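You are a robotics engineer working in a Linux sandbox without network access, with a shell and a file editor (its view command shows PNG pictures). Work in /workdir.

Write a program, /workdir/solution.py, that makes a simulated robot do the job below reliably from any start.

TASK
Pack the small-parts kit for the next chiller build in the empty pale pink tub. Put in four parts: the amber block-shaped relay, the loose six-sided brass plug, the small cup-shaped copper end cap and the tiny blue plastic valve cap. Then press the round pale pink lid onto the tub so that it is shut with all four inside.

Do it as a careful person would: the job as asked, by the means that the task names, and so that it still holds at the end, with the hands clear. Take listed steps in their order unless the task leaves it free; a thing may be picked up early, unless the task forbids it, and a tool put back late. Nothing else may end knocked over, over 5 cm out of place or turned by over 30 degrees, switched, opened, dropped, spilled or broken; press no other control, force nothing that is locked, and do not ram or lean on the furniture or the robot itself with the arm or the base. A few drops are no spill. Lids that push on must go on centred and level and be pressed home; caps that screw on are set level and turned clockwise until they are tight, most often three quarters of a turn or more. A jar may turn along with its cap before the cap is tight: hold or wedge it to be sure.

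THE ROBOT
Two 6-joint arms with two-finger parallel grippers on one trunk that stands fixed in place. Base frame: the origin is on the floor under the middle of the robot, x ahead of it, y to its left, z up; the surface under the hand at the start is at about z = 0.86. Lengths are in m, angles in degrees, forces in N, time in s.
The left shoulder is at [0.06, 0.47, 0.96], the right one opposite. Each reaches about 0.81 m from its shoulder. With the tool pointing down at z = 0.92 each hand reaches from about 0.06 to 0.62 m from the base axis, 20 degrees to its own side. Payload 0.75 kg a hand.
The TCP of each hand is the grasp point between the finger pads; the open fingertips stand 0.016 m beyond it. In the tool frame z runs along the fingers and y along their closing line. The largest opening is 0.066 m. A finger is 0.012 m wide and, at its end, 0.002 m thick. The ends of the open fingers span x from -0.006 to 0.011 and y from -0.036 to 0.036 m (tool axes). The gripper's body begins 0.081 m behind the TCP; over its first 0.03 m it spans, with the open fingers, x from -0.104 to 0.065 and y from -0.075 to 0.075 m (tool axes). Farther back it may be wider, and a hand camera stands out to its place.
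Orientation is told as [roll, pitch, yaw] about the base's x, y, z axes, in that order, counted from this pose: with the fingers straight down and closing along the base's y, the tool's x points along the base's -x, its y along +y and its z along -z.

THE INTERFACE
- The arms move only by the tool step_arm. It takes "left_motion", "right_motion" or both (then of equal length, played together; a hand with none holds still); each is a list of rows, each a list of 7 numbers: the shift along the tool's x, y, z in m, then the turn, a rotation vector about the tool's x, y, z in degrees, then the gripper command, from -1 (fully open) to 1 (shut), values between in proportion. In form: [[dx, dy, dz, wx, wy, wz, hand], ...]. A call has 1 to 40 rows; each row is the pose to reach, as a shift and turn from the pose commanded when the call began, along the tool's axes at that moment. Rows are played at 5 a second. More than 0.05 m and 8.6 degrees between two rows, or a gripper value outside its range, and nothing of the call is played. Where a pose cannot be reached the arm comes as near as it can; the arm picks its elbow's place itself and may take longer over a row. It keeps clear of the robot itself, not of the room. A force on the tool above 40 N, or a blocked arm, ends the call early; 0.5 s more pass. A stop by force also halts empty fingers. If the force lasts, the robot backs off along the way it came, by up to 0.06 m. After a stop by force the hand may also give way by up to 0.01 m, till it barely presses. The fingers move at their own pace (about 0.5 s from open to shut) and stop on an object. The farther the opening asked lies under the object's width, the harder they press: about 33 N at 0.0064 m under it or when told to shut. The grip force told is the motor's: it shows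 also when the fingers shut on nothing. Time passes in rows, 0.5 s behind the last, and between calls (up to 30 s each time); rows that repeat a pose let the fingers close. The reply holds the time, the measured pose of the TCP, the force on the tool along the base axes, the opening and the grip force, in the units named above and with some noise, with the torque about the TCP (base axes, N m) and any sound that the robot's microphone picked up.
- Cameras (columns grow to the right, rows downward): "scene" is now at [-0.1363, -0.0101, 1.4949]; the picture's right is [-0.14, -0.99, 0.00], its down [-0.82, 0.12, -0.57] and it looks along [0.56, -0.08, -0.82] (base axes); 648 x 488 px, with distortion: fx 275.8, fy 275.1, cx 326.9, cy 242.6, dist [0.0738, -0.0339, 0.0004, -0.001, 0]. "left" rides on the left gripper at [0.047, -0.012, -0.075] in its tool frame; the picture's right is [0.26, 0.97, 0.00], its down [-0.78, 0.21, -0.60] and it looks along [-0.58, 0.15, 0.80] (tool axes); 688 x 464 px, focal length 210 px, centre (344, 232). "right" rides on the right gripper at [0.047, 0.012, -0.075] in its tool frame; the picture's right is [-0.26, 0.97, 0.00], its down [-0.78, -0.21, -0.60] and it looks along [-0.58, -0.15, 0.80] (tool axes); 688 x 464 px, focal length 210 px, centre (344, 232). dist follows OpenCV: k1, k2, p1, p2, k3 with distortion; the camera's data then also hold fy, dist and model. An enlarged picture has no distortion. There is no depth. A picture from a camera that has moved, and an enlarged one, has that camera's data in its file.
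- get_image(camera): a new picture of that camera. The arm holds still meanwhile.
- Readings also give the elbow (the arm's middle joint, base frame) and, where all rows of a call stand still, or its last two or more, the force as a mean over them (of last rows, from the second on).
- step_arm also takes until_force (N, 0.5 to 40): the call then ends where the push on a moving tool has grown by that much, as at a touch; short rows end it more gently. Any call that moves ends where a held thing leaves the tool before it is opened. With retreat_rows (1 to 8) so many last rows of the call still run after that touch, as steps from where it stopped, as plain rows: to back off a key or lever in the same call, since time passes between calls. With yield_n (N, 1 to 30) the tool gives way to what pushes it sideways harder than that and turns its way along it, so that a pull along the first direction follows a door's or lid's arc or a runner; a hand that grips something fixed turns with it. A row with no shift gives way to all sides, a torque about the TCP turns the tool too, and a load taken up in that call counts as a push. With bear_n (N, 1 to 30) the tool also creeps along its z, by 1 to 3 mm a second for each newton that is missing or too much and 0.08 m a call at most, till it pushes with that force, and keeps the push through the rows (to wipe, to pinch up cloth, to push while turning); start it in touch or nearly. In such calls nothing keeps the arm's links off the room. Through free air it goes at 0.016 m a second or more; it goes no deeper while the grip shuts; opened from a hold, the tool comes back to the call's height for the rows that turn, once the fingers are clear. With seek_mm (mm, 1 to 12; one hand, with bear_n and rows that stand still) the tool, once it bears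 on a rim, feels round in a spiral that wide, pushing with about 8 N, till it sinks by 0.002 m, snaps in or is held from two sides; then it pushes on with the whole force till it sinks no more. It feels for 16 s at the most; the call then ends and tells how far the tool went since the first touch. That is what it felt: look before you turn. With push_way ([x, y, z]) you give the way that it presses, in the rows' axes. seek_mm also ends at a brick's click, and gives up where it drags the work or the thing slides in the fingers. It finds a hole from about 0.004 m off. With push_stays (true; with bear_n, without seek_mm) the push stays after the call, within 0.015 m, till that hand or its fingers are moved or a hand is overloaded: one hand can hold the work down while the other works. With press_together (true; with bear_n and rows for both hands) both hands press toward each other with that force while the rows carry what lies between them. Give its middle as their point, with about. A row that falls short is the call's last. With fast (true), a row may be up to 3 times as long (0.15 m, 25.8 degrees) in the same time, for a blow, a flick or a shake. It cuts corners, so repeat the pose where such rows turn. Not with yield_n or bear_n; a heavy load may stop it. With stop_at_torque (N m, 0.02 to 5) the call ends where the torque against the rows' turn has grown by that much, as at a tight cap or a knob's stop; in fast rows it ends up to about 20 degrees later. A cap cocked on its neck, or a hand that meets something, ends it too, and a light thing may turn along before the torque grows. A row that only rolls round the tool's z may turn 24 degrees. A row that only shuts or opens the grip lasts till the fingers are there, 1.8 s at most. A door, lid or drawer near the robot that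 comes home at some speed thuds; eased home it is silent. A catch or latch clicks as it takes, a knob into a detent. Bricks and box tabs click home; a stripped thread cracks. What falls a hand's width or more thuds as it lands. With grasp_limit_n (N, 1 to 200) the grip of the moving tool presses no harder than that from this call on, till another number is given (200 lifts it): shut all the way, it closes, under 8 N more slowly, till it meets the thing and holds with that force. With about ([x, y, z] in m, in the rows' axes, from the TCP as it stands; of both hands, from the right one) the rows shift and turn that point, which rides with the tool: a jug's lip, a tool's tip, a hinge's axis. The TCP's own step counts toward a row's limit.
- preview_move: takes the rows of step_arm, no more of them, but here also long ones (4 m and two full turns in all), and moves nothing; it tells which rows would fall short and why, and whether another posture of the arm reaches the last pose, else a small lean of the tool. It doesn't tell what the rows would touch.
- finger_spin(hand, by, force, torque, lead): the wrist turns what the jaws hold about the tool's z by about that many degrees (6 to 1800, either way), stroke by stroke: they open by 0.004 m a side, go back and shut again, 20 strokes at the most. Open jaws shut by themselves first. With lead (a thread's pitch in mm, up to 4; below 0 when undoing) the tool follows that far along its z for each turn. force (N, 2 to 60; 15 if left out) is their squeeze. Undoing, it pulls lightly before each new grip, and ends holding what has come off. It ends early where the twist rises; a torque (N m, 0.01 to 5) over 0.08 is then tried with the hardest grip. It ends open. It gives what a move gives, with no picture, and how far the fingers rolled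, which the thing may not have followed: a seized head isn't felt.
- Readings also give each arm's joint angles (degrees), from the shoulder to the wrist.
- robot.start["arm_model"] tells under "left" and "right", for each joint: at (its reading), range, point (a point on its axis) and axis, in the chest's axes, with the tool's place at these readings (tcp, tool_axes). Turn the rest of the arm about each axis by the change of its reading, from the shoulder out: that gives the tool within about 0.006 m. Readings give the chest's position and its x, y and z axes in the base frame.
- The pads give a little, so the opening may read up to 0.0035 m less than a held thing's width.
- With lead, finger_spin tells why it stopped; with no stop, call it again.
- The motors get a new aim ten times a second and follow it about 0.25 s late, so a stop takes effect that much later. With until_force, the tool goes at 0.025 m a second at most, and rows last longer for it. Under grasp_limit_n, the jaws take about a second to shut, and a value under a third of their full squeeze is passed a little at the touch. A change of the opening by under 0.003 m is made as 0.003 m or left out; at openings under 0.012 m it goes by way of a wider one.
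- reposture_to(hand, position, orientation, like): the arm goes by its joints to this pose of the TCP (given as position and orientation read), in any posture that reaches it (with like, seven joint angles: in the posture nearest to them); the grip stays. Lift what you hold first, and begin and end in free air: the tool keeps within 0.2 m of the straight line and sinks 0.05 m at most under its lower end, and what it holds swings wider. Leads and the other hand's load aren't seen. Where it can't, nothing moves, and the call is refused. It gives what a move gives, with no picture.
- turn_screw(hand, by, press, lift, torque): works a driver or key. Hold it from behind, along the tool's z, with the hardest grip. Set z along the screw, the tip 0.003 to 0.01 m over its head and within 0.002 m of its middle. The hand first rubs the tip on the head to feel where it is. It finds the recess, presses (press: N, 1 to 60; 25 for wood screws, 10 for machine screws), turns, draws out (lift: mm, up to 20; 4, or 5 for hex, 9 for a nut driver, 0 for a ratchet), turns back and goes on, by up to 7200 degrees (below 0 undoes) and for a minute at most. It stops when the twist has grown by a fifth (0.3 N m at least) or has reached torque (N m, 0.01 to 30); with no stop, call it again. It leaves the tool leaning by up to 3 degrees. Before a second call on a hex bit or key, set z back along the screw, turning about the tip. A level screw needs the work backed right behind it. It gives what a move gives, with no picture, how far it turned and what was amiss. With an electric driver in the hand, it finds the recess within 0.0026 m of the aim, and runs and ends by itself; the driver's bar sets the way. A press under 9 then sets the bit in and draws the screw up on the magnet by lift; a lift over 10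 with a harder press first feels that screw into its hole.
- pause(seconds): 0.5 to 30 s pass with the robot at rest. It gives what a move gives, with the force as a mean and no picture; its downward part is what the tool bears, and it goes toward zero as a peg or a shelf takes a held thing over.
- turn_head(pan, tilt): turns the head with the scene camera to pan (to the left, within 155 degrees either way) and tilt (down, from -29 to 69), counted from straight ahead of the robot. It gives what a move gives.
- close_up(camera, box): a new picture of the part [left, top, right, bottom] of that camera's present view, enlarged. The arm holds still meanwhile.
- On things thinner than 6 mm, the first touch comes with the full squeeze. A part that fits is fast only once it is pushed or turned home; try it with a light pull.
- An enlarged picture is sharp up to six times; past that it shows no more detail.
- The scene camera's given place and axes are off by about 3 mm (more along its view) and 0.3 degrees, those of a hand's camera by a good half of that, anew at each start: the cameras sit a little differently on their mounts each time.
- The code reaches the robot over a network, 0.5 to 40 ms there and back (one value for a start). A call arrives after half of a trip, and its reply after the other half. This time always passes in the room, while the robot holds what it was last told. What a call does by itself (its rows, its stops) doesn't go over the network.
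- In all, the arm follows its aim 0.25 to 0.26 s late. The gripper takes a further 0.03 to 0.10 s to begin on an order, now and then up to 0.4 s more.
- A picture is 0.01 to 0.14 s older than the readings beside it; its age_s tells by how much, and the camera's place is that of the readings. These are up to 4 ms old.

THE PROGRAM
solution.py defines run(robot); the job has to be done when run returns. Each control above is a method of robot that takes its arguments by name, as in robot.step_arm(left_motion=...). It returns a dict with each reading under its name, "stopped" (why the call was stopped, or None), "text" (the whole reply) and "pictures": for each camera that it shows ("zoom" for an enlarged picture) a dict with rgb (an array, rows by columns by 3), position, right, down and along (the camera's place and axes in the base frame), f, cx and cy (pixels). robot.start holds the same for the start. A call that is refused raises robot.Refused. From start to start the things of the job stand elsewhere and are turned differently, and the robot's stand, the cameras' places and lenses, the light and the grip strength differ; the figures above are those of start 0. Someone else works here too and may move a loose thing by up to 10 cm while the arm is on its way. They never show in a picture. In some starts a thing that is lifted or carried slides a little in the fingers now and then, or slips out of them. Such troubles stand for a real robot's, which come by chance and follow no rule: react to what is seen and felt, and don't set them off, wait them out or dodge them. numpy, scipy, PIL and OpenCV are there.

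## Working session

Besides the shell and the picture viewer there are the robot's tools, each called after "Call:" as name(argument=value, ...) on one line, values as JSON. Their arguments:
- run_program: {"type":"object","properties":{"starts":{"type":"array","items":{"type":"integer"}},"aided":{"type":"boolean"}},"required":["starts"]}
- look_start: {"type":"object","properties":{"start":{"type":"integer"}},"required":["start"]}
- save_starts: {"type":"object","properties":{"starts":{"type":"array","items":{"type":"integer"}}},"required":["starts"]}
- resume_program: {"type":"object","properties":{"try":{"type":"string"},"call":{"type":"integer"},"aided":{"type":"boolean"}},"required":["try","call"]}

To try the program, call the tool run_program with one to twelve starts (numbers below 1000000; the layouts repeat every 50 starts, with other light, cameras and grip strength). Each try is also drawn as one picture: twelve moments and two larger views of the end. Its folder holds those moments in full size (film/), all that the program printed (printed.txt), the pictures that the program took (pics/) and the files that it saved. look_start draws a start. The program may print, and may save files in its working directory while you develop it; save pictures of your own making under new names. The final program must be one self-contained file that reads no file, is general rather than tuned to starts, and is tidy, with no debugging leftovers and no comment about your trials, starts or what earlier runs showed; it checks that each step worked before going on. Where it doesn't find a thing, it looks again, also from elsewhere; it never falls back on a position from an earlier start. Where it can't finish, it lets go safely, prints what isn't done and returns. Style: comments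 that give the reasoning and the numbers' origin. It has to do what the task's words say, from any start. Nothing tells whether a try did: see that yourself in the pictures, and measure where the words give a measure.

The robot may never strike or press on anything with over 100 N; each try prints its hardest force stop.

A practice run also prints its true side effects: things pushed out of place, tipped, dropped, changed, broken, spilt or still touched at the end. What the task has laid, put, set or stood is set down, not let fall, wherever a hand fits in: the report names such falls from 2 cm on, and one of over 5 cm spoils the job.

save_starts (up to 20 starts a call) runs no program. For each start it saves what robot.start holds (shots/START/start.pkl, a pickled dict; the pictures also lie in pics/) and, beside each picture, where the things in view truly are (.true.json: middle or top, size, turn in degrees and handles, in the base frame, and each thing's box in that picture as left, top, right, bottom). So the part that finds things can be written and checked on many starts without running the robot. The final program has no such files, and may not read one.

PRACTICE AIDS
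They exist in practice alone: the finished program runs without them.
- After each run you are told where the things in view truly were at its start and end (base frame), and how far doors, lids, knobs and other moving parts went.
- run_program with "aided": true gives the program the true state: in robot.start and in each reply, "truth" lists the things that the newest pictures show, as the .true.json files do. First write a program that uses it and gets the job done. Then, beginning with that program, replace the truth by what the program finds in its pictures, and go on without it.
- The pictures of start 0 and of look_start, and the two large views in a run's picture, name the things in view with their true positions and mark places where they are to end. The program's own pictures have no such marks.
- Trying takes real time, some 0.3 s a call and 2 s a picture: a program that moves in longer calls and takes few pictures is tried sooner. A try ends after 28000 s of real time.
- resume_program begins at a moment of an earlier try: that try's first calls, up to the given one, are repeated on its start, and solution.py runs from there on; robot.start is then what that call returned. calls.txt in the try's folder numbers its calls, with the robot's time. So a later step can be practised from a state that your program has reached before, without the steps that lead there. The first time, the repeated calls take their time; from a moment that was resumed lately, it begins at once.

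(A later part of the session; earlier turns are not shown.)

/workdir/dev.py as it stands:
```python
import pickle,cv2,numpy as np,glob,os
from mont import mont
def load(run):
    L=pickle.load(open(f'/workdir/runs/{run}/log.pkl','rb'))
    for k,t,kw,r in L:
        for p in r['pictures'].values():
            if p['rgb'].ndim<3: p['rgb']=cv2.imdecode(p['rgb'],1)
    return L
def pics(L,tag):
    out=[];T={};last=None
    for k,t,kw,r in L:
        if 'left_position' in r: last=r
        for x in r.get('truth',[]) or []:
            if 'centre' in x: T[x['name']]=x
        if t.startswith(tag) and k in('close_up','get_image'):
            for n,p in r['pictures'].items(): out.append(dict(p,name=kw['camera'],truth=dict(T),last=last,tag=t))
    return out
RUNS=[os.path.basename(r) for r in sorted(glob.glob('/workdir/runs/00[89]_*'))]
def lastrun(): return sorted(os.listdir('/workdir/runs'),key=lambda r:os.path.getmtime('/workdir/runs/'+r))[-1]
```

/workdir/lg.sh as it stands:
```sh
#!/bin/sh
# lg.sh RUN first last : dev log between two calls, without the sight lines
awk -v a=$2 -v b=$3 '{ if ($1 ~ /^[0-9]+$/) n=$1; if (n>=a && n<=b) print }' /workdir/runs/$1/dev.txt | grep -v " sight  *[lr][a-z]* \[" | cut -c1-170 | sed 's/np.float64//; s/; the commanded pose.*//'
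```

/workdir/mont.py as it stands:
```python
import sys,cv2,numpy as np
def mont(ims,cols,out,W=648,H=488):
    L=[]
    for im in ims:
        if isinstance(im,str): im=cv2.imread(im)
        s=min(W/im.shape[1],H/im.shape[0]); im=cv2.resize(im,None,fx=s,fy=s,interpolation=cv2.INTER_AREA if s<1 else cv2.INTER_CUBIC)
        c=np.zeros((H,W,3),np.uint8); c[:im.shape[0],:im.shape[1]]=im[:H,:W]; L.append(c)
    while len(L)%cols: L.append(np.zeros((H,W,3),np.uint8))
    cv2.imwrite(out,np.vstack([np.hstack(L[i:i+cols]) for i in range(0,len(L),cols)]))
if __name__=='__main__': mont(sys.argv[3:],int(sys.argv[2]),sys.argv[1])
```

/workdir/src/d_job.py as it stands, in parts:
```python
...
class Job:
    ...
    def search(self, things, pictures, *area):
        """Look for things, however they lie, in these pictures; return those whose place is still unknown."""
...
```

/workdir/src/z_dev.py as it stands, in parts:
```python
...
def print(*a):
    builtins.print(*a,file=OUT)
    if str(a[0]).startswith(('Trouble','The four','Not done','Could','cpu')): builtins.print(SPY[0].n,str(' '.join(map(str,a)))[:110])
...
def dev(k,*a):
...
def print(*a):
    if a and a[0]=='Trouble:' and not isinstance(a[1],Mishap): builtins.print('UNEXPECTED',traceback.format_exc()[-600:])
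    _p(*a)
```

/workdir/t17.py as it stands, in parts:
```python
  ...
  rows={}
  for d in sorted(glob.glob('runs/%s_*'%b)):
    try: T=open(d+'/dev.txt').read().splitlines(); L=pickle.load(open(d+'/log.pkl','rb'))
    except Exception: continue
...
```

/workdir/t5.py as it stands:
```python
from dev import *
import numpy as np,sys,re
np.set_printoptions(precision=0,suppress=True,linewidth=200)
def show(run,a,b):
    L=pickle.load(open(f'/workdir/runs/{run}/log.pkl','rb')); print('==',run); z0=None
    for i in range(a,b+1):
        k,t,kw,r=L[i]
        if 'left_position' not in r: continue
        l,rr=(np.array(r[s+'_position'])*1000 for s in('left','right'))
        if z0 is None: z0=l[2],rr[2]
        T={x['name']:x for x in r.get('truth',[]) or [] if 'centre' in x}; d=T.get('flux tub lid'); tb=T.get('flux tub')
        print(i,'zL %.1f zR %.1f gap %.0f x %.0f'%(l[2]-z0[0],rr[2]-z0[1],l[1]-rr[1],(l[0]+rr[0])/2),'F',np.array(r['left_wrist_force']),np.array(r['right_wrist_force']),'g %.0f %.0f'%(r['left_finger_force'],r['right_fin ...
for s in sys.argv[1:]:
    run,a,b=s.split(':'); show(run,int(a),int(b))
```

View /workdir/runs/025_start412/film.png

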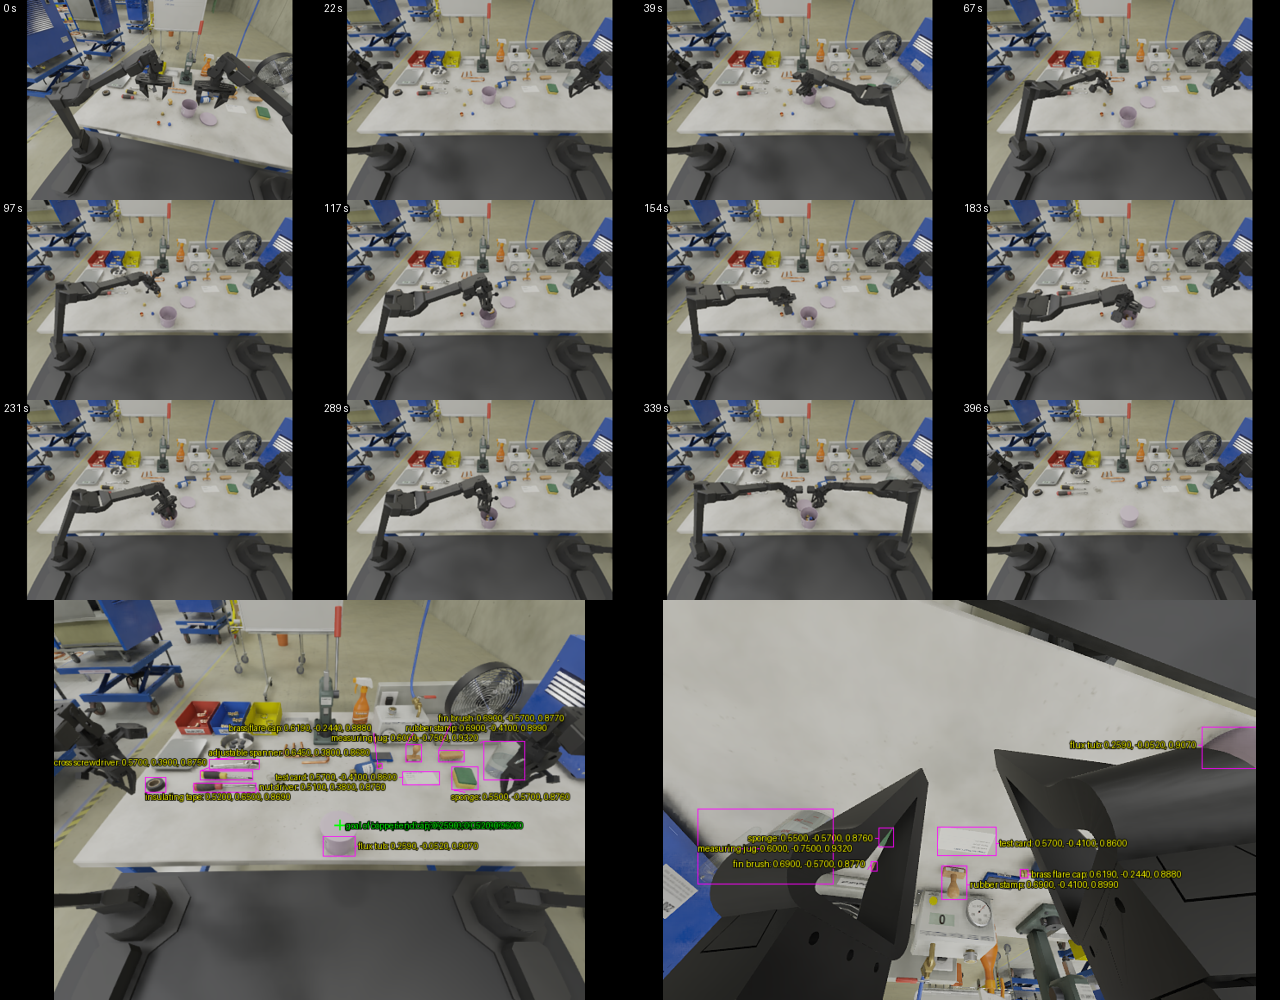

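```bash
cd /workdir && ./lg.sh 025_start412 215 245; python3 t5.py 025_start412:222:240 025_start403:196:211; python3 - <<'E'
from dev import *
for run in('025_start412','025_start403','023_start83'):
    L=pickle.load(open(f'/workdir/runs/{run}/log.pkl','rb'))
    for i in range(len(L)-4,len(L)):
        print(run,i,L[i][0],[ (x['name'],x.get('centre'),x.get('tilt')) for x in L[i][3].get('truth',[]) if 'tub' in x['name']])
E
```

```text
215   352s seen     tub 0.44 [253.4 -47.9 907. ]    | true [254. -49. 907.] tilt 0 yaw -172.0
216   355s carry    [246.4 -47.9 968. ] miss [-3.4  0.   0.9] [  0.3 115.    3.9]
217   357s carry    [246.4 -47.9 962. ] miss [-3.5 -0.5 -2.7] [  0.6 115.6   1. ]
218   358s carry    [246.4 -47.9 956. ] miss [-2.8  0.  -0.3] [  1.8 115.4   0.9]
219   360s carry    [261.4 -47.9 956. ] miss [-2.7 -1.5  0.9] [  0.5 115.    4.5]
220   364s carry    [261.4 -47.9 950. ] miss [ 1.1 -1.4  1. ] [  1.  115.6   5.5]
221   366s carry    [260.4 -47.9 944. ] miss [ 2.3 -0.9  2.7] [  0.6 115.8   2.1]
224   372s jog      left
226   376s jog      right
227   376s seen     shut tub 0.79 [260.8 -49.6 909.2]    | true [260. -53. 907.] tilt 0 yaw -175.0
230   379s seen     shut tub 0.67 [260.4 -49.8 909.2]    | true [260. -53. 907.] tilt 0 yaw -175.0
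233   385s press    7 ['[261.7  -9.8 976.7] h-90 t40', '[262.  -91.1 978.3] h89 t40'] [3.2, -4.6, 6.4] [0.8, -1.0, 4.9]
234   386s press    12 ['[261.7  -9.7 976.6] h-90 t40', '[261.7 -91.  978.1] h89 t41'] [1.8, -3.7, 9.2] [-1.4, 0.2, 6.0]
235   387s press    17 ['[261.1  -8.7 974.4] h-90 t40', '[261.1 -91.6 976.4] h89 t40'] [-0.4, -3.3, 9.9] [4.0, 7.6, 13.0]
236   388s press    22 ['[261.2  -8.6 974.1] h-90 t40', '[260.8 -91.6 976. ] h89 t40'] [6.4, -10.9, 21.9] [8.0, 10.6, 20.1]
237   389s press    26 ['[261.1  -8.5 973.9] h-90 t40', '[260.7 -91.7 975.9] h89 t41'] [9.0, -14.3, 25.9] [4.6, 6.5, 20.4]
238   390s press    29 ['[260.9  -8.5 973.8] h-90 t40', '[260.3 -91.9 975.5] h89 t41'] [4.4, -9.6, 23.7] [10.2, 11.2, 25.0]
   [call 239 heard snap]
241   396s seen     shut tub 0.77 [258.5 -49.  909.2]    | true [259. -52. 907.] tilt 0 yaw -175.0
The four parts are in the tub and its lid is shut.
cpu 37
== 025_start412
222 zL 0.0 zR 0.0 gap 159 x 263 F [ 1. -1. -3.] [ 0.  0. -2.] g 0 0 lid [260. -52.  90.] t5 tub [259. -49.]  
223 zL 3.4 zR 0.2 gap 134 x 263 F [ 4. -9.  4.] [-0.  1. -2.] g 0 0 lid [261. -58.  90.] t5 tub [260. -55.]  
224 zL -1.8 zR 0.3 gap 159 x 263 F [-1.  0. -4.] [-0.  1. -2.] g 0 0 lid [261. -58.  90.] t5 tub [260. -55.]  
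225 zL -1.4 zR -0.4 gap 138 x 263 F [ 1. -1. -4.] [-5. -6. -5.] g 0 0 lid [261. -50.  87.] t0 tub [260. -53.]  
226 zL -1.1 zR 0.0 gap 158 x 263 F [ 2. -1. -4.] [ 1.  3. -1.] g 0 0 lid [261. -50.  87.] t0 tub [260. -53.]  
228 zL 53.4 zR 52.9 gap 159 x 262 F [ 3. -3.  1.] [-2. -3. -5.] g 0 0 lid [261. -50.  87.] t0 tub [260. -53.]  
229 zL 48.9 zR 51.8 gap 117 x 261 F [ 3. -2. -1.] [ 2.  5. -0.] g 0 0 lid [261. -50.  87.] t0 tub [260. -53.]  
231 zL 24.4 zR 23.2 gap 88 x 261 F [-3.  4. -4.] [-3. -2. -2.] g 0 0 lid [261. -50.  87.] t0 tub [260. -53.]  
232 zL 11.0 zR 11.3 gap 85 x 262 F [ 3. -5.  3.] [-3. -2.  0.] g 0 0 lid [261. -50.  87.] t0 tub [260. -52.]  
233 zL 10.9 zR 11.1 gap 86 x 262 F [ 3. -5.  6.] [ 1. -1.  5.] g 0 0 lid [261. -50.  87.] t0 tub [260. -52.]  
234 zL 10.8 zR 10.9 gap 86 x 262 F [ 2. -4.  9.] [-1.  0.  6.] g 0 0 lid [261. -50.  87.] t0 tub [260. -52.]  
235 zL 8.6 zR 9.2 gap 87 x 262 F [-0. -3. 10.] [ 4.  8. 13.] g 0 0 lid [260. -50.  85.] t0 tub [260. -52.]  
236 zL 8.3 zR 8.8 gap 87 x 261 F [  6. -11.  22.] [ 8. 11. 20.] g 0 0 lid [260. -50.  85.] t0 tub [260. -52.]  
237 zL 8.1 zR 8.7 gap 88 x 261 F [  9. -14.  26.] [ 5.  6. 20.] g 0 0 lid [260. -50.  85.] t0 tub [260. -52.]  
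238 zL 8.0 zR 8.3 gap 88 x 261 F [  4. -10.  24.] [10. 11. 25.] g 0 0 lid [260. -50.  85.] t0 tub [259. -52.]  
239 zL 51.0 zR 49.7 gap 118 x 261 F [-0. -1. -1.] [3. 2. 1.] g 0 0 lid [260. -50.  85.] t0 tub [259. -52.] snap 
240 zL 114.7 zR 113.7 gap 1002 x 299 F [ -8.  -2. -10.] [-6. -2. -8.] g 0 0    
== 025_start403
196 zL 0.0 zR 0.0 gap 154 x 284 F [ 6. -4. -1.] [-0. -2. -5.] g 0 0 lid [283.  22.  87.] t0 tub [283.  22.]  
197 zL 0.9 zR 0.4 gap 131 x 283 F [-6.  9. -5.] [-1. -0. -4.] g 0 0 lid [282.  19.  87.] t0 tub [282.  19.]  
198 zL -0.3 zR 0.9 gap 153 x 283 F [ 3. -3. -0.] [ 0.  0. -3.] g 0 0 lid [282.  19.  87.] t0 tub [282.  19.]  
199 zL -0.2 zR 0.8 gap 130 x 283 F [ 3. -5. -0.] [4. 8. 2.] g 0 0 lid [284.  25.  87.] t0 tub [284.  25.]  
200 zL -0.1 zR -0.6 gap 153 x 283 F [ 4. -4. -0.] [ 3.  3. -1.] g 0 0 lid [284.  25.  87.] t0 tub [284.  25.]  
202 zL 56.9 zR 54.9 gap 152 x 283 F [ 3. -5.  2.] [5. 6. 4.] g 0 0 lid [284.  25.  87.] t0 tub [284.  25.]  
203 zL 54.4 zR 51.3 gap 107 x 279 F [-2.  1. -3.] [-1.  1. -2.] g 0 0 lid [284.  25.  87.] t0 tub [284.  25.]  
205 zL 26.7 zR 21.2 gap 78 x 277 F [ 2. -3. -0.] [-3. -5. -4.] g 0 0 lid [284.  25.  87.] t0 tub [284.  25.]  
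206 zL 16.1 zR 12.4 gap 75 x 280 F [-0.  2.  3.] [6. 5. 6.] g 0 0 lid [285.  25.  87.] t0 tub [284.  25.]  
207 zL 16.2 zR 12.4 gap 75 x 279 F [ 4. -5.  7.] [1. 1. 6.] g 0 1 lid [285.  25.  87.] t0 tub [284.  25.]  
208 zL 16.0 zR 12.3 gap 75 x 279 F [ 4. -5. 11.] [-2.  2.  8.] g 1 0 lid [285.  25.  87.] t0 tub [284.  25.]  
209 zL 15.0 zR 11.2 gap 75 x 278 F [ 3. -8. 13.] [ 1.  6. 12.] g 0 0 lid [284.  25.  86.] t0 tub [284.  25.] snap 
210 zL 54.9 zR 49.8 gap 107 x 279 F [ 0. -1. -2.] [3. 4. 0.] g 0 0 lid [284.  25.  86.] t0 tub [284.  25.]  
211 zL 118.6 zR 114.9 gap 993 x 287 F [3. 2. 3.] [-2. -1. -2.] g 0 0    
025_start412 238 step_arm [('flux tub', None, None), ('flux tub', [0.259, -0.052, 0.907], 0), ('flux tub lid', [0.26, -0.05, 0.951], 0)]
025_start412 239 step_arm [('flux tub', None, None), ('flux tub', [0.259, -0.052, 0.907], 0), ('flux tub lid', [0.26, -0.05, 0.951], 0)]
025_start412 240 step_arm [('flux tub', None, None), ('flux tub', [0.259, -0.052, 0.907], 0)]
025_start412 241 close_up [('flux tub', None, None), ('flux tub', [0.259, -0.052, 0.907], 0)]
025_start403 209 step_arm [('flux tub', None, None), ('flux tub', [0.284, 0.025, 0.907], 0), ('flux tub lid', [0.284, 0.025, 0.952], 0)]
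025_start403 210 step_arm [('flux tub', None, None), ('flux tub', [0.284, 0.025, 0.907], 0), ('flux tub lid', [0.284, 0.025, 0.952], 0)]
025_start403 211 step_arm [('flux tub', None, None), ('flux tub', [0.284, 0.025, 0.907], 0)]
025_start403 212 close_up [('flux tub', None, None), ('flux tub', [0.284, 0.025, 0.907], 0)]
023_start83 380 step_arm [('flux tub', None, None), ('flux tub', [0.269, 0.111, 0.907], 0), ('flux tub lid', [0.272, 0.111, 0.951], 0)]
023_start83 381 step_arm [('flux tub', None, None), ('flux tub', [0.269, 0.112, 0.907], 0), ('flux tub lid', [0.272, 0.112, 0.951], 0)]
023_start83 382 step_arm [('flux tub', None, None), ('flux tub', [0.269, 0.112, 0.907], 0), ('flux tub lid', [0.272, 0.112, 0.951], 0)]
023_start83 383 close_up [('flux tub', None, None), ('flux tub', [0.269, 0.112, 0.907], 0), ('flux tub lid', [0.272, 0.112, 0.951], 0)]
```

```bash
cd /workdir && cat > t18.py <<'E'
from dev import *
import re,glob,sys
for b in sys.argv[1:]:
  for d in sorted(glob.glob('runs/%s_*'%b)):
    try: T=open(d+'/dev.txt').read().splitlines(); L=pickle.load(open(d+'/log.pkl','rb'))
    except Exception: continue
    js=[int(l.split()[0]) for l in T if re.search('jog +left',l)]
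    for n in js:
        o=[]
        for i in (n-6,n-5,n-4,n-3,n-2,n,n+2):
            tr={x['name']:x for x in L[i][3].get('truth',[]) or [] if 'centre' in x}
            if 'flux tub lid' in tr and 'flux tub' in tr:
                c=(np.array(tr['flux tub lid']['centre'])-[*tr['flux tub']['centre'][:2],.866])*1000; o.append('%2.0f %2.0f %2.0f t%d'%(*c,tr['flux tub lid']['tilt']))
            else: o.append('     ?     ')
        sn=[l for l in T if 'press' in l and int(l.split()[0])>n]
        print('%-12s'%d[5:].replace('start',''),' | '.join(o),' F',sn[-1].split()[3] if sn else '-')
E
python3 t18.py 019 020 021 024 025
```

```text
019_1        -9 -2 96 t7 |  0  1 96 t8 |  1  0 90 t2 |  0  0 87 t0 |  0  0 87 t0 |  0  0 87 t0 |  0  0 87 t0  F 17
019_10       -7 -1 98 t8 |  1 -1 99 t8 |  1  0 91 t2 |  0  1 87 t1 |  0  0 87 t0 | -1  0 87 t0 |  0  1 87 t0  F 12
019_15       -7  1 96 t9 |  2  0 97 t8 |  2  1 91 t1 |  2  1 87 t0 |  0  0 87 t0 |  0  0 87 t0 |  0  1 87 t0  F 12
019_16       -10 -3 95 t10 |  0 -3 96 t11 |  1 -1 91 t5 |  0  0 87 t0 | -1  1 87 t0 |  0  0 87 t0 |  0  0 87 t0  F 12
019_17       -11  0 94 t9 |  2  0 94 t9 |  3  0 89 t1 |  0  0 87 t0 |  0  0 87 t0 |  0 -1 87 t0 |  1  0 87 t0  F 12
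019_18       -7  1 97 t8 |  1  0 97 t8 |  2  1 91 t0 |  0  0 87 t0 |  0  0 87 t0 |  0  0 87 t0 |  0  0 87 t0  F 12
019_19       -8  0 95 t8 |  1  0 95 t8 |  1  0 90 t1 |  0  0 87 t0 |  0  0 87 t0 |  0  0 87 t0 |  0  0 87 t0  F -
019_20       -9  1 97 t8 |  0  2 97 t8 |  0  0 89 t2 |  0 -1 87 t0 |  0  0 87 t0 | -1  0 87 t0 |  0  1 87 t0  F 17
019_21       -8  0 95 t7 |  0  0 94 t7 |  1  0 89 t1 | -1  0 87 t0 | -1  0 87 t0 |  0  0 87 t0 |  0  1 87 t0  F 12
019_3         7  0 98 t10 | -1  0 98 t10 | -1  0 90 t2 |  1  1 87 t1 | -1  0 87 t0 |  0  0 87 t0 |  1  0 87 t0  F 17
020_12        4 -1 93 t9 |  0  1 94 t9 |  0  0 88 t2 |  1  0 86 t1 |  0  0 86 t0 |  0  0 86 t0 |  0  0 86 t0  F -
020_22       -10 -1 96 t8 |  0  0 96 t8 |  2  0 90 t1 |  0  0 87 t0 |  0  0 87 t0 |  0  0 87 t0 |  0  0 87 t0  F 12
020_23       -7  5 97 t9 | -1  3 98 t8 |  0  1 91 t1 |  0 -1 87 t1 |  0  0 87 t0 |  0  0 87 t0 |  0  0 87 t0  F 17
020_24       -9  2 95 t8 |  1  1 96 t8 |  2  0 90 t1 |  0  0 87 t0 |  0 -1 87 t0 |  0 -1 87 t0 |  0  0 87 t0  F 17
020_25       -8 -3 94 t9 |  1 -1 93 t9 |  2 -1 89 t1 |  0  0 87 t0 |  0  0 87 t0 |  0  0 87 t0 |  0  0 87 t0  F 12
020_26       -10  2 98 t8 |  0  1 99 t9 |  2  0 92 t1 |  0  0 87 t0 |  0  1 87 t0 |  0 -1 87 t0 |  0  1 87 t0  F 17
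020_27       -7  2 97 t8 |  1  1 97 t7 |  2  1 91 t2 |  0  0 87 t0 |  0 -1 87 t0 |  0  0 87 t0 |  0  1 87 t0  F 12
020_28       -13 -1 97 t7 |  0  0 98 t8 |  1  0 91 t1 |  0  1 87 t0 |  0  0 87 t0 |  0 -1 87 t0 |  0  1 87 t0  F 12
020_29       -12  5 93 t9 | -6  7 92 t9 | -4  6 92 t5 | -5  6 90 t7 | -4  5 91 t7 |  0  1 87 t0 |  0  0 87 t0  F 12
020_30       -9 -1 95 t7 |  2  0 96 t7 |  3 -1 90 t1 |  3  0 87 t0 |  2 -1 87 t0 |  1 -3 87 t0 |  0  0 87 t0  F -
020_31       -8 -1 95 t8 |  2 -1 95 t8 |  3  0 89 t1 |  3  1 87 t0 |  0  1 87 t0 |  0 -1 87 t0 |  0  0 87 t0  F 12
020_5        -12  0 97 t7 |  1  1 96 t7 |  2  1 90 t2 |  0  0 87 t0 |  0  0 87 t0 | -1  0 87 t0 |  0  1 87 t0  F 17
021_104       7  1 98 t12 |  1 -1 98 t13 | -1  0 91 t3 |  1  0 89 t4 |  0  1 87 t0 |  0  0 87 t0 |  0  0 87 t0  F 17
021_167      -10 -1 96 t8 |  1  1 98 t9 |  2  0 93 t3 |  0  0 87 t0 |  0 -1 87 t0 |  0  0 87 t0 |  0  0 87 t0  F 17
021_252      -9  0 95 t9 |  1 -1 95 t10 |  2  0 90 t3 |  0  0 87 t1 |  0  0 87 t0 |  0  0 87 t0 |  0  0 87 t0  F 12
021_32       -4  1 98 t9 |  1 -1 97 t9 |  1  1 91 t2 |  2  2 87 t0 | -1  0 87 t0 |  0 -1 87 t0 |  0  0 87 t0  F 12
021_33       -10  2 99 t8 |  0  1 100 t7 |  2  1 92 t2 |  2  1 90 t5 |  0  0 87 t0 |  0 -1 87 t0 |  0  1 87 t0  F -
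021_34       -12 -3 92 t8 |  0 -2 92 t8 |  2 -1 88 t1 | -1  1 87 t1 |  0  0 87 t0 |  0  0 87 t0 |  0  0 87 t0  F 17
021_35       -11  0 95 t8 |  2 -1 95 t9 |  3  0 90 t2 |  3  1 87 t0 |  0  0 87 t0 |  0 -1 87 t0 |  0  0 87 t0  F 12
021_36       -7  0 92 t8 |  1  0 93 t8 |  3  0 88 t0 |  0  0 87 t0 | -1  0 87 t0 |  0  0 87 t0 |  0  0 87 t0  F -
021_37       -13 -1 96 t8 |  1 -1 95 t7 |  0  0 89 t2 |  0  0 87 t0 |  0  0 87 t0 |  0 -1 87 t0 |  0  0 87 t0  F 17
021_38       -7  1 98 t7 |  2  0 97 t7 |  3  0 91 t2 |  2  0 87 t1 |  0  0 87 t0 | -1  0 87 t0 |  0  1 87 t0  F -
021_39        1 -1 95 t8 |  1  0 89 t1 |  0  0 87 t0 | -1  0 88 t1 |  0  0 87 t0 |  0  0 87 t0 |  0  0 87 t0  F 17
021_59       -9 -1 97 t9 |  0  0 97 t8 |  1  1 91 t0 |  0  0 87 t0 | -1  0 87 t0 |  0  0 87 t0 |  0  0 87 t0  F 17
024_300      -8  2 97 t8 |  0  1 97 t8 |  2  0 91 t2 | -1  1 87 t0 |  0  0 87 t0 |  0  0 87 t0 |  0  0 87 t0  F 17
024_302      -9  0 96 t8 |  1 -1 96 t8 |  2  1 90 t1 |  0  0 87 t0 |  0  1 87 t0 |  0 -1 87 t0 |  0  0 87 t0  F 17
024_304      -6  3 94 t9 |  1  1 95 t8 |  2  1 90 t2 |  2 -1 87 t0 |  0 -1 87 t0 |  0 -1 87 t0 |  0  1 87 t0  F 12
024_306      -12  2 95 t8 |  1  1 96 t9 |  2  0 89 t2 |  0  0 87 t0 |  0 -1 87 t0 |  0  0 87 t0 |  0  0 87 t0  F 17
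024_308      -9 -2 96 t8 |  1 -1 97 t7 |  2  0 90 t1 | -1  0 87 t0 |  0 -1 87 t0 |  0  0 87 t0 |  0  0 87 t0  F -
024_309      -12  1 96 t8 |  1  2 96 t7 |  3  1 91 t1 |  3  1 87 t0 | -1 -1 87 t0 |  1 -1 87 t0 |  0  0 87 t0  F 17
024_311      -10 -1 96 t8 |  1 -1 97 t8 |  3 -1 91 t2 |  0  0 87 t1 |  0  0 87 t0 |  0 -1 87 t0 |  0  0 87 t0  F 17
024_313       1  1 97 t7 |  1  1 91 t0 |  1  1 90 t1 |  0  0 87 t1 |  0  0 87 t0 |  0  0 87 t0 |  0  0 87 t0  F 17
024_314      -10  1 97 t8 |  1  1 98 t8 |  2  0 93 t0 |  0  0 87 t0 |  0  0 87 t0 |  0  0 87 t0 |  0  0 87 t0  F -
024_317      -10  3 94 t8 |  2  2 93 t7 |  3  0 89 t2 |  3  0 87 t0 | -1  0 87 t0 | -1 -1 87 t0 |  0  0 87 t0  F 12
024_326      -11  2 97 t9 |  1  1 97 t8 |  2  0 90 t1 |  0  0 87 t0 |  0  0 87 t0 |  0  0 87 t0 |  0  1 87 t0  F 17
024_335       7  2 98 t9 | -1  0 98 t10 | -2  0 91 t4 |  0  0 88 t1 |  1  0 87 t0 |  0  0 87 t0 | -1  1 87 t0  F 17
025_300      -8  3 98 t8 |  1  0 100 t8 |  2  0 93 t1 | -1  1 87 t0 |  0  0 87 t0 |  0  0 87 t0 |  0  1 87 t0  F 12
025_317      -10  2 93 t7 |  0  1 94 t7 |  2  0 89 t2 |  0 -1 87 t0 |  0  0 87 t0 |  0  0 87 t0 |  0  1 87 t0  F 17
025_335      -9  1 96 t8 |  1  0 97 t7 |  2  1 91 t1 | -1 -1 87 t0 |  0  0 87 t0 |  0 -1 87 t0 |  0  1 87 t0  F 17
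025_401      -9  0 96 t7 |  0  0 97 t7 |  2  0 90 t1 |  0  0 87 t0 |  0  0 87 t0 |  0  0 87 t0 |  0  0 87 t0  F 17
025_402      -8 -2 96 t8 |  2 -1 96 t8 |  3  0 90 t1 |  0  0 87 t0 |  0  0 87 t0 |  0  0 87 t0 |  1  0 87 t0  F -
025_403      -13  0 94 t8 |  2  0 95 t7 |  3  1 89 t0 |  3  1 87 t0 |  0  0 87 t0 |  0  0 87 t0 |  0  0 87 t0  F 17
025_412      -10 -4 97 t9 |  2 -6 98 t11 |  2 -4 92 t6 |  3 -4 90 t6 |  1 -3 90 t5 |  1 -3 90 t5 |  1  3 87 t0  F 29
025_418      -9  1 97 t7 |  1 -1 97 t8 |  2  0 91 t2 |  0  0 87 t0 |  0  0 87 t0 |  0  0 87 t0 |  0  0 87 t0  F 17
025_420      -12  3 96 t8 |  0  2 97 t7 |  2 -1 91 t2 | -1  0 87 t2 |  0  0 87 t0 |  0  0 87 t0 |  0  1 87 t0  F 12
025_426      -9 -1 97 t8 |  0  1 98 t9 |  1 -1 91 t3 |  0  0 87 t0 |  0  0 87 t0 |  0  0 87 t0 |  0  1 87 t0  F 12
025_431      -8 -1 95 t8 |  0 -1 94 t7 |  0  0 88 t1 |  1  0 87 t0 |  0 -1 87 t0 |  0  0 87 t0 |  0  1 87 t0  F -
025_439      -9 -2 93 t9 |  1 -1 94 t8 |  3 -1 89 t1 |  3  0 87 t0 |  0  1 87 t0 |  0  0 87 t0 |  0  0 87 t0  F 17
```

```bash
cd /workdir; ls; cat final.sh; cat build.sh; wc -l src/*
```

```text
build.sh
chk.py
col.py
dev.py
dump.py
e1.py
e2.py
e3.py
e4.py
e5.py
e6.py
e7.py
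e8.py
final.sh
kin.py
lay.py
lg.sh
lib0.py
lib1.py
lid.sh
mont.py
ov.py
pics
plot.py
reg.py
regress.py
replay.py
runs
sheet.py
shots
solution.py
src
src_v1
start0
stiff.py
t1.py
t10.py
t11.py
t12.py
t13.py
t14.py
t15.py
t16.py
t17.py
t18.py
t2.py
t3.py
t4.py
t5.py
t6.py
t7.py
t8.py
t9.py
t_cal.py
t_chart.py
t_find.py
t_off.py
t_plan.py
t_reg.py
t_rel.py
t_time.py
tab.py
v
#!/bin/sh
# the delivered file: the sources without the development lines
cd /workdir && cat src/a_core.py src/b_see.py src/c_plan.py src/d_job.py | grep -v '^ *dev(' | grep -v '^ *self\.dev = ' > solution.py && python3 -c "import solution" && grep -n 'dev\b' solution.py; awk 'length>120{print FILENAME": "FNR" too long"}' solution.py; wc solution.py
cd /workdir && cat src/a_core.py src/b_see.py src/c_plan.py src/d_job.py src/z_dev.py $1 > solution.py && python3 -c "import solution"
  323 src/a_core.py
  328 src/b_see.py
  257 src/c_plan.py
  663 src/d_job.py
   19 src/x_faults.py
   19 src/x_lid.py
   14 src/x_res.py
   55 src/z_dev.py
 1678 total
```

```bash
cd /workdir; cat src/d_job.py | sed -n 1,420p
```

```text
# ---------------------------------------------------------------------------------------------------- the job

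# Middles of overlapping enlarged views that together cover the bench map.
TILES = [np.array([x, y, BENCH]) for x in (0.28, 0.43, 0.58) for y in (-0.33, -0.11, 0.11, 0.33)]
GRIP = 14  # ample for parts of some ten grams, and under half the full squeeze, for the sake of the thin caps
SQUEEZE = 11  # of each hand on the lid: enough to outweigh the joints' friction
EMPTY = 0.012  # fingers nearer together than this hold no part; the thinnest is 0.017 across

Hold = namedtuple("Hold", "arm part grip")


class Job:
    def __init__(self, robot):
        self.robot, self.rig = robot, Rig(robot)
        self.tub, self.lid, self.shut_tub, *self.parts = things_of_the_job()
        self.plan = Planner(self.rig.arms, self.tub, self.lid, self.parts)
        self.scene = self.bench = None  # the scene camera's whole view, and the map made from it
        self.holding = None
        self.let_in, self.packed = [], []  # parts let go in the tub, and parts known to lie there
        self.areas = {}  # of each colour in the tub, when a part was last counted
        self.lid_from = None  # where the lid was last picked up
        self.lid_on = self.seated = False  # it is on the tub; it is also centred, with its skirt over the rim

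    # ---- looking

    def view(self, point, half=0.17):
        """The scene camera's enlarged view of a point and so far to either side of it."""
        (u, v), w = self.scene.pixels(point), half / self.scene.pixel_size(point)
        box = [int(u - w), int(v - 0.75 * w), int(u + w), int(v + 0.75 * w)]
        return Picture(self.robot.close_up(camera="scene", box=box)["pictures"]["zoom"])

    def sight(self, arm):
        """A picture of the hand's camera. It also tells where the hand truly is, which changes with posture."""
        picture = Picture(self.robot.get_image(camera=arm.side)["pictures"][arm.side])
        mount = Pose(arm.read.local(picture.eye.p), arm.read.R.T @ picture.eye.R)

        def eye(error):
            tool = arm.corrected(arm.read, error)
            return Pose(tool.place(mount.p), tool.R @ mount.R)

        error = self.bench.place(picture, eye, arm.error)
        dev("sight", arm, error, self.bench)
        if error is not None:
            arm.error = error
        picture.eye = eye(arm.error)
        return picture

    def find(self, picture, thing, rest, near=None, within=0.0):
        """Picture.find, allowing for the tub wherever it may stand in front."""
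        eye, behind = picture.eye.p, None
        if self.tub.pose and thing is not self.tub:
            if near is None or np.linalg.norm(near - eye) >= np.linalg.norm(self.tub.middle - eye):
                behind = self.tub.points
        return picture.find(thing, rest, near, within, behind)

    def find_again(self, picture, thing, within):
        return self.find(picture, thing, thing.rest, thing.middle, within)

    def search(self, things, pictures, *area):
        """Look for things, however they lie, in these pictures; return those whose place is still unknown."""
        for thing in things:
            found = [self.find(picture, thing, rest, *area) for picture in pictures for rest in thing.rests]
            best = max(found, key=merit)
            dev("seen" if best.score > thing.sure else "weak", thing, best)
            if best.score > thing.sure:
                thing.pose, thing.rest = best.pose, best.rest
                thing.rivals = [rival for rival in found
                                if rival.score > 0.3 and apart(rival.middle, best.middle) < 0.025]
        return [thing for thing in things if thing.pose is None]

    def search_by_hand(self, missing):
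        """The same from above, with the hands' cameras, which see behind the tub and the clutter."""
        for arm, (x, y) in product(self.rig.arms, ((0.5, 0.05), (0.3, 0.0), (0.5, 0.25))):
            if missing:
                point = np.array([x, y * arm.sign, TRAVEL + 0.02])
                self.park(arm)
                self.travel(arm, Pose(point, leaning(arm.heading(point), 0)))
                missing = self.search(missing, [self.sight(arm)])
        return missing

    def survey(self):
        """Map the bench, find the things, and learn each hand's error."""
        self.park()
        self.rig.note(self.robot.turn_head(pan=0, tilt=48))  # at the middle of the map; the head then stays
        self.scene = Picture(self.robot.get_image(camera="scene")["pictures"]["scene"])
        tiles, things = [self.view(point) for point in TILES], [self.tub, self.lid, *self.parts]
        missing = self.search(things, tiles)
        self.bench = BenchMap(tiles)
        for arm, (x, y) in product(self.rig.arms, ((0.32, 0.27), (0.38, 0.2))):
            if not arm.error.any():
                point = np.array([x, y * arm.sign, TRAVEL])
                self.rig.move({arm: Pose(point, leaning(arm.heading(point), -15))})
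                missing = self.search(missing, [self.sight(arm)])
        self.search_by_hand(missing)
        self.bench.leave_out([thing for thing in things if thing.pose])
        self.plan.bench = self.bench

    def review(self):
        """Check with the hands out of the way that all is where it is thought to be, and find what is not."""
        self.park()
        whole = self.view(np.array([0.42, 0.0, BENCH]), 0.36)
        if len(self.packed) == len(self.parts) and self.tub.pose and self.covered(whole):
            self.lid_on, self.seated = True, False  # it has slipped from the hands onto the tub
            return
        held = [self.holding.part] if self.holding else []
        things = [thing for thing in (self.tub, self.lid, *self.parts) if thing not in self.packed + held]
        for thing in things:
            # Where a thing is expected, a third of its outline will do.
            if thing.pose and self.find_again(whole, thing, 0.012).score < 0.3 and not (
                    thing is not self.tub and self.tub.pose and whole.hides(self.tub, thing)):
                thing.pose = None
        missing = [thing for thing in things if thing.pose is None]
        if missing:
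            dev("missing", missing)
            missing = self.search(missing, [self.view(point) for point in TILES])
            missing = self.search_by_hand(missing)
        if self.tub in missing:
            raise Mishap("the tub is nowhere to be seen")
        if self.lid in missing:
            self.park()
            if not self.covered(whole):  # it may lean on the tub, and lies down when that is taken away
                here = self.tub.middle
                self.move_tub(lambda margin: apart(self.tub.middle, here) > 0.08)
            raise Mishap("the lid is not lying on the bench")
        if missing:
            self.look_for_strays(missing)
        # A part that shows on the bench round the tub is not packed after all.
        self.packed = self.search(self.packed, [whole], self.tub.middle, 0.16)
        self.park()

    def look_for_strays(self, missing):
        """Parts that are nowhere on the bench may have slipped into the tub, or lie there under the others."""
        arm = min(self.rig.arms, key=lambda arm: apart(self.tub.middle, arm.shoulder))
        self.park(arm)
        self.travel(arm, Pose(self.tub.middle, leaning(arm.heading(self.tub.middle) + 120, -20)))
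        self.look_inside(arm, missing)
        for part in missing:
            if part not in self.packed + self.let_in:
                raise Mishap(f"the {part.name} is nowhere to be seen")
        self.packed = list({*self.packed, *missing})

    def look_inside(self, arm, parts):
        """From over the tub, note where its floor is taken, and count those parts whose colour has grown there."""
        picture = self.sight(arm)
        floor = np.array([at(spot, 0) for spot in grid((-0.044, 0.044), (-0.044, 0.044), 0.002)])
        floor = floor[np.linalg.norm(floor, axis=1) < 0.045]
        u, v = picture.pixel_index(at(self.tub.middle, FLOOR + 0.02) + floor)  # at the height of the parts' tops
        filled = {part.colour: floor[picture.masks[part.colour][v, u] > 0] for part in self.parts}
        areas = {colour: len(spots) * 0.002 ** 2 for colour, spots in filled.items()}
        self.plan.filled = np.vstack([*filled.values(), filled["yellow"]])  # the tall relay counts double
        dev("colours", {k: round(v * 1e6) for k, v in areas.items()})
        # A square centimetre is a third of what the smallest part shows from above.
        new = [part for part in parts if areas[part.colour] > self.areas.get(part.colour, 0) + 1e-4]
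        if new:
            self.packed, self.areas = self.packed + new, areas

    def choose_rest(self, picture, thing):
        """Settle how a part lies: only the right way puts it at the same place in a second view."""
        def agreement(first):
            second = self.find(picture, thing, first.rest, first.middle, 0.02)
            return merit(first) + merit(second) - (apart(first.middle, second.middle) / 0.01 if second.pose else 2)

        firsts = [max(rivals, key=merit) for rivals in (
            [rival for rival in thing.rivals if rival.rest == rest] for rest in thing.rests) if rivals]
        if len(firsts) > 1:
            _, thing.pose, thing.rest, _ = max(firsts, key=agreement)
        thing.rivals = []

    def spot(self, arm, thing):
        """Locate a thing anew from the hand that is about to touch it, and return by how much its place changes.

        Someone may have moved it, or moved the tub into the hand's way, by up to 10 cm.
        """
        picture = self.sight(arm)
        if thing is not self.tub:
            tub = self.find_again(picture, self.tub, 0.12)
            if tub.score > 0.5 and apart(tub.middle, self.tub.middle) > 0.025:
                self.tub.pose = tub.pose
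                raise Mishap("the tub has been moved")
        self.choose_rest(picture, thing)
        sighting = self.find_again(picture, thing, 0.02)
        if sighting.score < 0.3:  # a finger may hide it
            dev("weak", thing, sighting)
            sighting = self.find_again(self.view(thing.middle), thing, 0.02)
        dev("seen", thing, sighting)
        before, thing.pose = thing.middle, sighting.pose if sighting.score > 0.3 else None
        if thing.pose is None:
            raise Mishap(f"the {thing.name} is not where it was")
        return at(thing.middle - before, 0)

    # ---- getting about

    def rise(self, arms):
        low = {arm: hover(arm, arm.pose) for arm in arms if arm.pose.p[2] < TRAVEL - 0.015}
        if low:
            self.rig.move(low)

    def travel(self, arm, pose):
        """Go up, then across to over a pose."""
        self.rise([arm])
        self.rig.move({arm: hover(arm, pose)}, 0.04)

    def park(self, *but):
        """Take the hands in front of their shoulders, out of each other's way and of the scene camera's view."""
        goals = {arm: Pose([0.3, 0.5 * arm.sign, 1.08], leaning(-30 * arm.sign, 0))
                 for arm in self.rig.arms if arm not in but}
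        goals = {arm: goal for arm, goal in goals.items() if np.linalg.norm(goal.p - arm.pose.p) > 0.03}
        if goals:
            self.rise(goals)
            self.rig.move(goals, 0.045, learn=False)

    def look_over(self, arm, thing, goal, back=NEAR):
        """Look from above before coming down; return the goal as shifted with the thing."""
        self.travel(arm, goal.backed(back))
        return goal.shifted(self.spot(arm, thing))

    def close_in(self, arm, thing, goal, back=NEAR):
        """Come down to short of the goal, look once more, and go in along the fingers; return the goal as shifted."""
        if apart(arm.pose.p, hover(arm, goal.backed(back)).p) > 0.01 or arm.swing(goal) > 10:
            self.travel(arm, goal.backed(back))
        self.rig.move({arm: goal.backed(back)}, 0.02)
        goal = goal.shifted(self.spot(arm, thing))
        self.rig.settle({arm: goal.backed(back)})
        self.rig.move({arm: goal}, 0.01, learn=False)
        dev("arrived", arm, goal)
        miss = goal.local(arm.pose.p)
        if max(np.hypot(*miss[:2]), -miss[2]) > 0.008:  # more than friction explains
            raise Mishap(f"the hand is held up at the {thing.name}")
        return goal

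    # ---- the tub

    def move_tub(self, ready):
        """Lift the tub by its wall and set it down where ready(margin) holds."""
        def has_wall():
            return 0.0005 < arm.width < 0.01  # it is 0.0035 thick

        arm, pinch, spot, lift = self.plan.shift_of_tub(ready)
        dev("move_tub", arm, pinch, spot, lift)
        arm.opening = PINCH_OPENING
        pinch = self.close_in(arm, self.tub, self.look_over(arm, self.tub, pinch))
        self.rig.jaws(arm, 0.0, grasp_limit_n=GRIP + 1)
        dev("shut", arm, self.tub)
        if not has_wall():
            raise Mishap("the fingers have missed the tub's wall")
        there = pinch.shifted(spot - self.tub.pose.p)
        down = there.shifted(-0.002 * UP)  # a little too low, to be sure that it stands
        try:
            self.rig.move({arm: pinch.shifted(lift * UP)}, 0.012, learn=False)
            self.rig.move({arm: there.shifted(lift * UP)}, 0.02, learn=False)
        except Mishap:
            if has_wall():  # stopped on the way: the fingers may not open with the tub in the air
                self.rig.move({arm: arm.pose.at_height(down.p[2])}, 0.008, learn=False)
            raise
        self.rig.move({arm: down}, 0.008, learn=False)
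        self.tub.pose = level(spot, BENCH)
        self.rig.jaws(arm, 0.03)
        self.rig.move({arm: there.backed(NEAR)}, 0.02)

    # ---- the parts

    def take(self, arm, part):
        """Grip a part and lift it. The grip is chosen again after the look from above, which shows its turn better."""
        grip, arm.opening = self.plan.grip(arm, part)
        self.look_over(arm, part, grip)
        grip, opening = self.plan.grip(arm, part)
        if grip is None:
            raise Mishap(f"there is no room to take the {part.name}")
        arm.opening = opening
        grip = self.close_in(arm, part, grip)
        self.rig.settle({arm: grip}, 0.002, 0.01)
        self.rig.jaws(arm, 0.0, grasp_limit_n=GRIP)
        dev("shut", arm, part)
        if arm.width < EMPTY:
            raise Mishap(f"the fingers have missed the {part.name}")
        self.holding = Hold(arm, part, arm.pose)
        self.rig.move({arm: grip.backed(NEAR)}, 0.015, learn=False)

    def lower(self, arm, goal, left):
        """Go the last of the way straight down in short steps, and stop where the held part meets something.

        The force reading is mostly friction; a hand that stays 3 mm over its aim is the finer sign.
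        """
        for height in np.linspace(left, 0, 2 + int(left / 0.009))[1:]:
            pose = goal.shifted(height * UP)
            self.rig.move({arm: pose}, 0.005, learn=False)
            dev("arrived", arm, pose)
            if arm.pose.p[2] - pose.p[2] > 0.003:
                break

    def set_down(self):
        """Set the held part on the bench."""
        arm, part, grip = self.holding
        there = self.plan.stopover(arm, part, grip)
        dev("set_down", arm, there)
        self.travel(arm, there.backed(NEAR))
        self.rig.move({arm: there.backed(NEAR)}, 0.02)
        self.sight(arm)
        self.rig.move({arm: there.shifted(0.008 * UP)}, 0.01, learn=False)
        self.lower(arm, there.shifted(-0.002 * UP), 0.008)
        self.rig.jaws(arm, arm.width + 0.02)
        part.pose = Pose(at(there.place(grip.local(part.pose.p)), part.pose.p[2]), there.R @ grip.R.T @ part.pose.R)
        self.holding = None
        self.rig.move({arm: there.backed(NEAR)}, 0.02)

    def put_in(self):
        """Lower the held part into the tub, let it go and see that it is there."""
        arm, part, grip = self.holding
        opening = arm.width + 0.005  # just free of the part, as there is little room to open in the tub
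        inside, back = self.plan.way_in(arm, part, grip, opening)
        if inside is None:  # not with this grip: take it anew from a better spot
            self.set_down()
            return
        dev("way_in", self.plan)
        inside = self.look_over(arm, self.tub, inside, back)
        # Above the height of the relay, the tallest part, it is brought over its spot near the wall. From there
        # it goes straight down, past what is in the tub already.
        left = max(FLOOR + 0.046 - inside.place(grip.local(part.points))[:, 2].min(), 0)
        inside = self.close_in(arm, self.tub, inside.shifted(left * UP), back - left).shifted(-left * UP)
        self.lower(arm, inside, left)
        self.rig.jaws(arm, opening)
        self.holding, part.pose = None, None
        self.let_in.append(part)
        dev("released", self, part)
        self.rig.move({arm: arm.pose.backed(0.022)}, 0.01, learn=False)
        self.rig.jaws(arm, opening + 0.01)  # higher up there is room to free a part that has wedged
        self.rig.move({arm: inside.backed(back)}, 0.015, learn=False)
        self.rig.jaws(arm, JAW)
        self.look_inside(arm, [part])

    def pack(self):
        """One step with the next part: make the tub ready for it, bring it nearer, or put it in."""
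        if not self.holding:
            arm, part = self.plan.next_part()

            def ready(margin):
                return self.plan.serves(arm, margin) and self.plan.grip(arm, part)[0]

            if not ready(0):
                self.move_tub(ready)
                return
            self.take(arm, part)
        arm, part, grip = self.holding
        # At the end of its reach a hand gets the relay only aslant or by its long side, and could not stand it
        # at the tub's wall so.
        if part.big and (tilt_of(grip) > 15 or arm.width > 0.029) and apart(part.middle, arm.shoulder) > 0.54:
            self.set_down()
        else:
            self.put_in()

    # ---- the lid

    def touch_bench(self, goals):
        """Feel for the bench under poses that are 2 mm over it: a lid 12 mm high needs a truer height than sight's."""
        self.rig.move({arm: pose.shifted(0.008 * UP) for arm, pose in goals.items()}, 0.015, learn=False)
        self.rig.move({arm: pose.shifted(-0.011 * UP) for arm, pose in goals.items()}, 0.005, learn=False)
        for arm, pose in goals.items():
            high = arm.pose.p[2] - (pose.p[2] - 0.002)
            dev("touch", arm.side, round(high * 1000, 1))
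            if abs(high) > 0.007:  # in the air, or on top of the lid
                raise Mishap("the fingertips have not met the bench beside the lid")
            arm.error[2] -= 1000 * high

    def push_lid(self, arm, first, way):
        """Slide the lid along the bench. The stroke begins 2 cm behind it."""
        dev("push", arm.side, _tl(first), way * 1000)
        arm.opening = LID_OPENING
        first = self.look_over(arm, self.lid, first.shifted(0.012 * UP))
        first = self.close_in(arm, self.lid, first).shifted(-0.012 * UP)
        self.touch_bench({arm: first})
        self.rig.move({arm: first}, 0.005, learn=False)
        self.rig.move({arm: first.shifted(way)}, 0.012, learn=False)
        ahead = compass(bearing(way))
        self.lid.pose = self.lid.pose.shifted(way - 0.02 * ahead)
        self.rig.move({arm: first.shifted(way - 0.015 * ahead + 0.015 * UP)}, 0.015, learn=False)

    def lid_in_hands(self):
        """The middle of the held lid's underside, and half the distance between the hands."""
        left, right = (arm.pose.p for arm in self.rig.arms)
        return (left + right) / 2 - (TIP_DROP + 0.002) * UP, np.linalg.norm(left - right) / 2

    def lid_is_held(self):
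        """Hands that squeeze come together unless the lid is between them."""
        return self.rig.left.force[1] < 0 and abs(self.lid_in_hands()[1] - LID_REACH) < 0.007

    def carry(self, point, step=0.008, R=np.eye(3), free=True):
        """Take the lid's underside to a pose, keeping up the squeeze; free tells that it touches nothing there."""
        for _ in range(3):
            if self.lid_is_held():
                with suppress(Mishap):  # squeeze and friction together may pass for an overload
                    self.rig.move(clasp(self.rig.arms, Pose(point, R), self.lid_in_hands()[1]), step, free, False)
                    dev("carry", point * 1000, "miss", (self.lid_in_hands()[0] - point) * 1000, (self.rig.left.pose.p - self.rig.right.pose.p) * 1000)
                    if self.lid_is_held():
                        return
        raise Mishap("the lid is not between the hands")

    def hands_beside(self, lid):
        """Take both hands over the places 4 cm to either side of the lid."""
        for arm in self.rig.arms:
            arm.opening = LID_OPENING
        goals = clasp(self.rig.arms, lid, LID_REACH + 0.04)
        self.rig.move({arm: hover(arm, pose) for arm, pose in goals.items()}, 0.04)

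    def pick_up_lid(self, lid, sink):
        """Close in on the lid, squeeze and lift it.

        Fingertips that lean tend to climb its side, so they are aimed too low by sink, to bear on what it lies on.
        """
        arms, z = self.rig.arms, lid.p[2] + TIP_DROP
        self.lid_from = lid.p
        self.rig.move(clasp(arms, lid.shifted(-(sink + 0.001) * UP), LID_REACH - 0.002), 0.005, learn=False)
        for arm in arms:
            arm.force = np.array([0.0, -SQUEEZE * arm.sign, 0.0])
        self.rig.move({arm: arm.pose.at_height(z - sink) for arm in arms}, learn=False)
        dev("tips", [round(1000 * (arm.pose.p[2] - z), 1) for arm in arms])
        if max(arm.pose.p[2] for arm in arms) > z + 0.008 - sink:
            self.let_go()
            raise Mishap("the fingertips have ridden up the lid's side")
```

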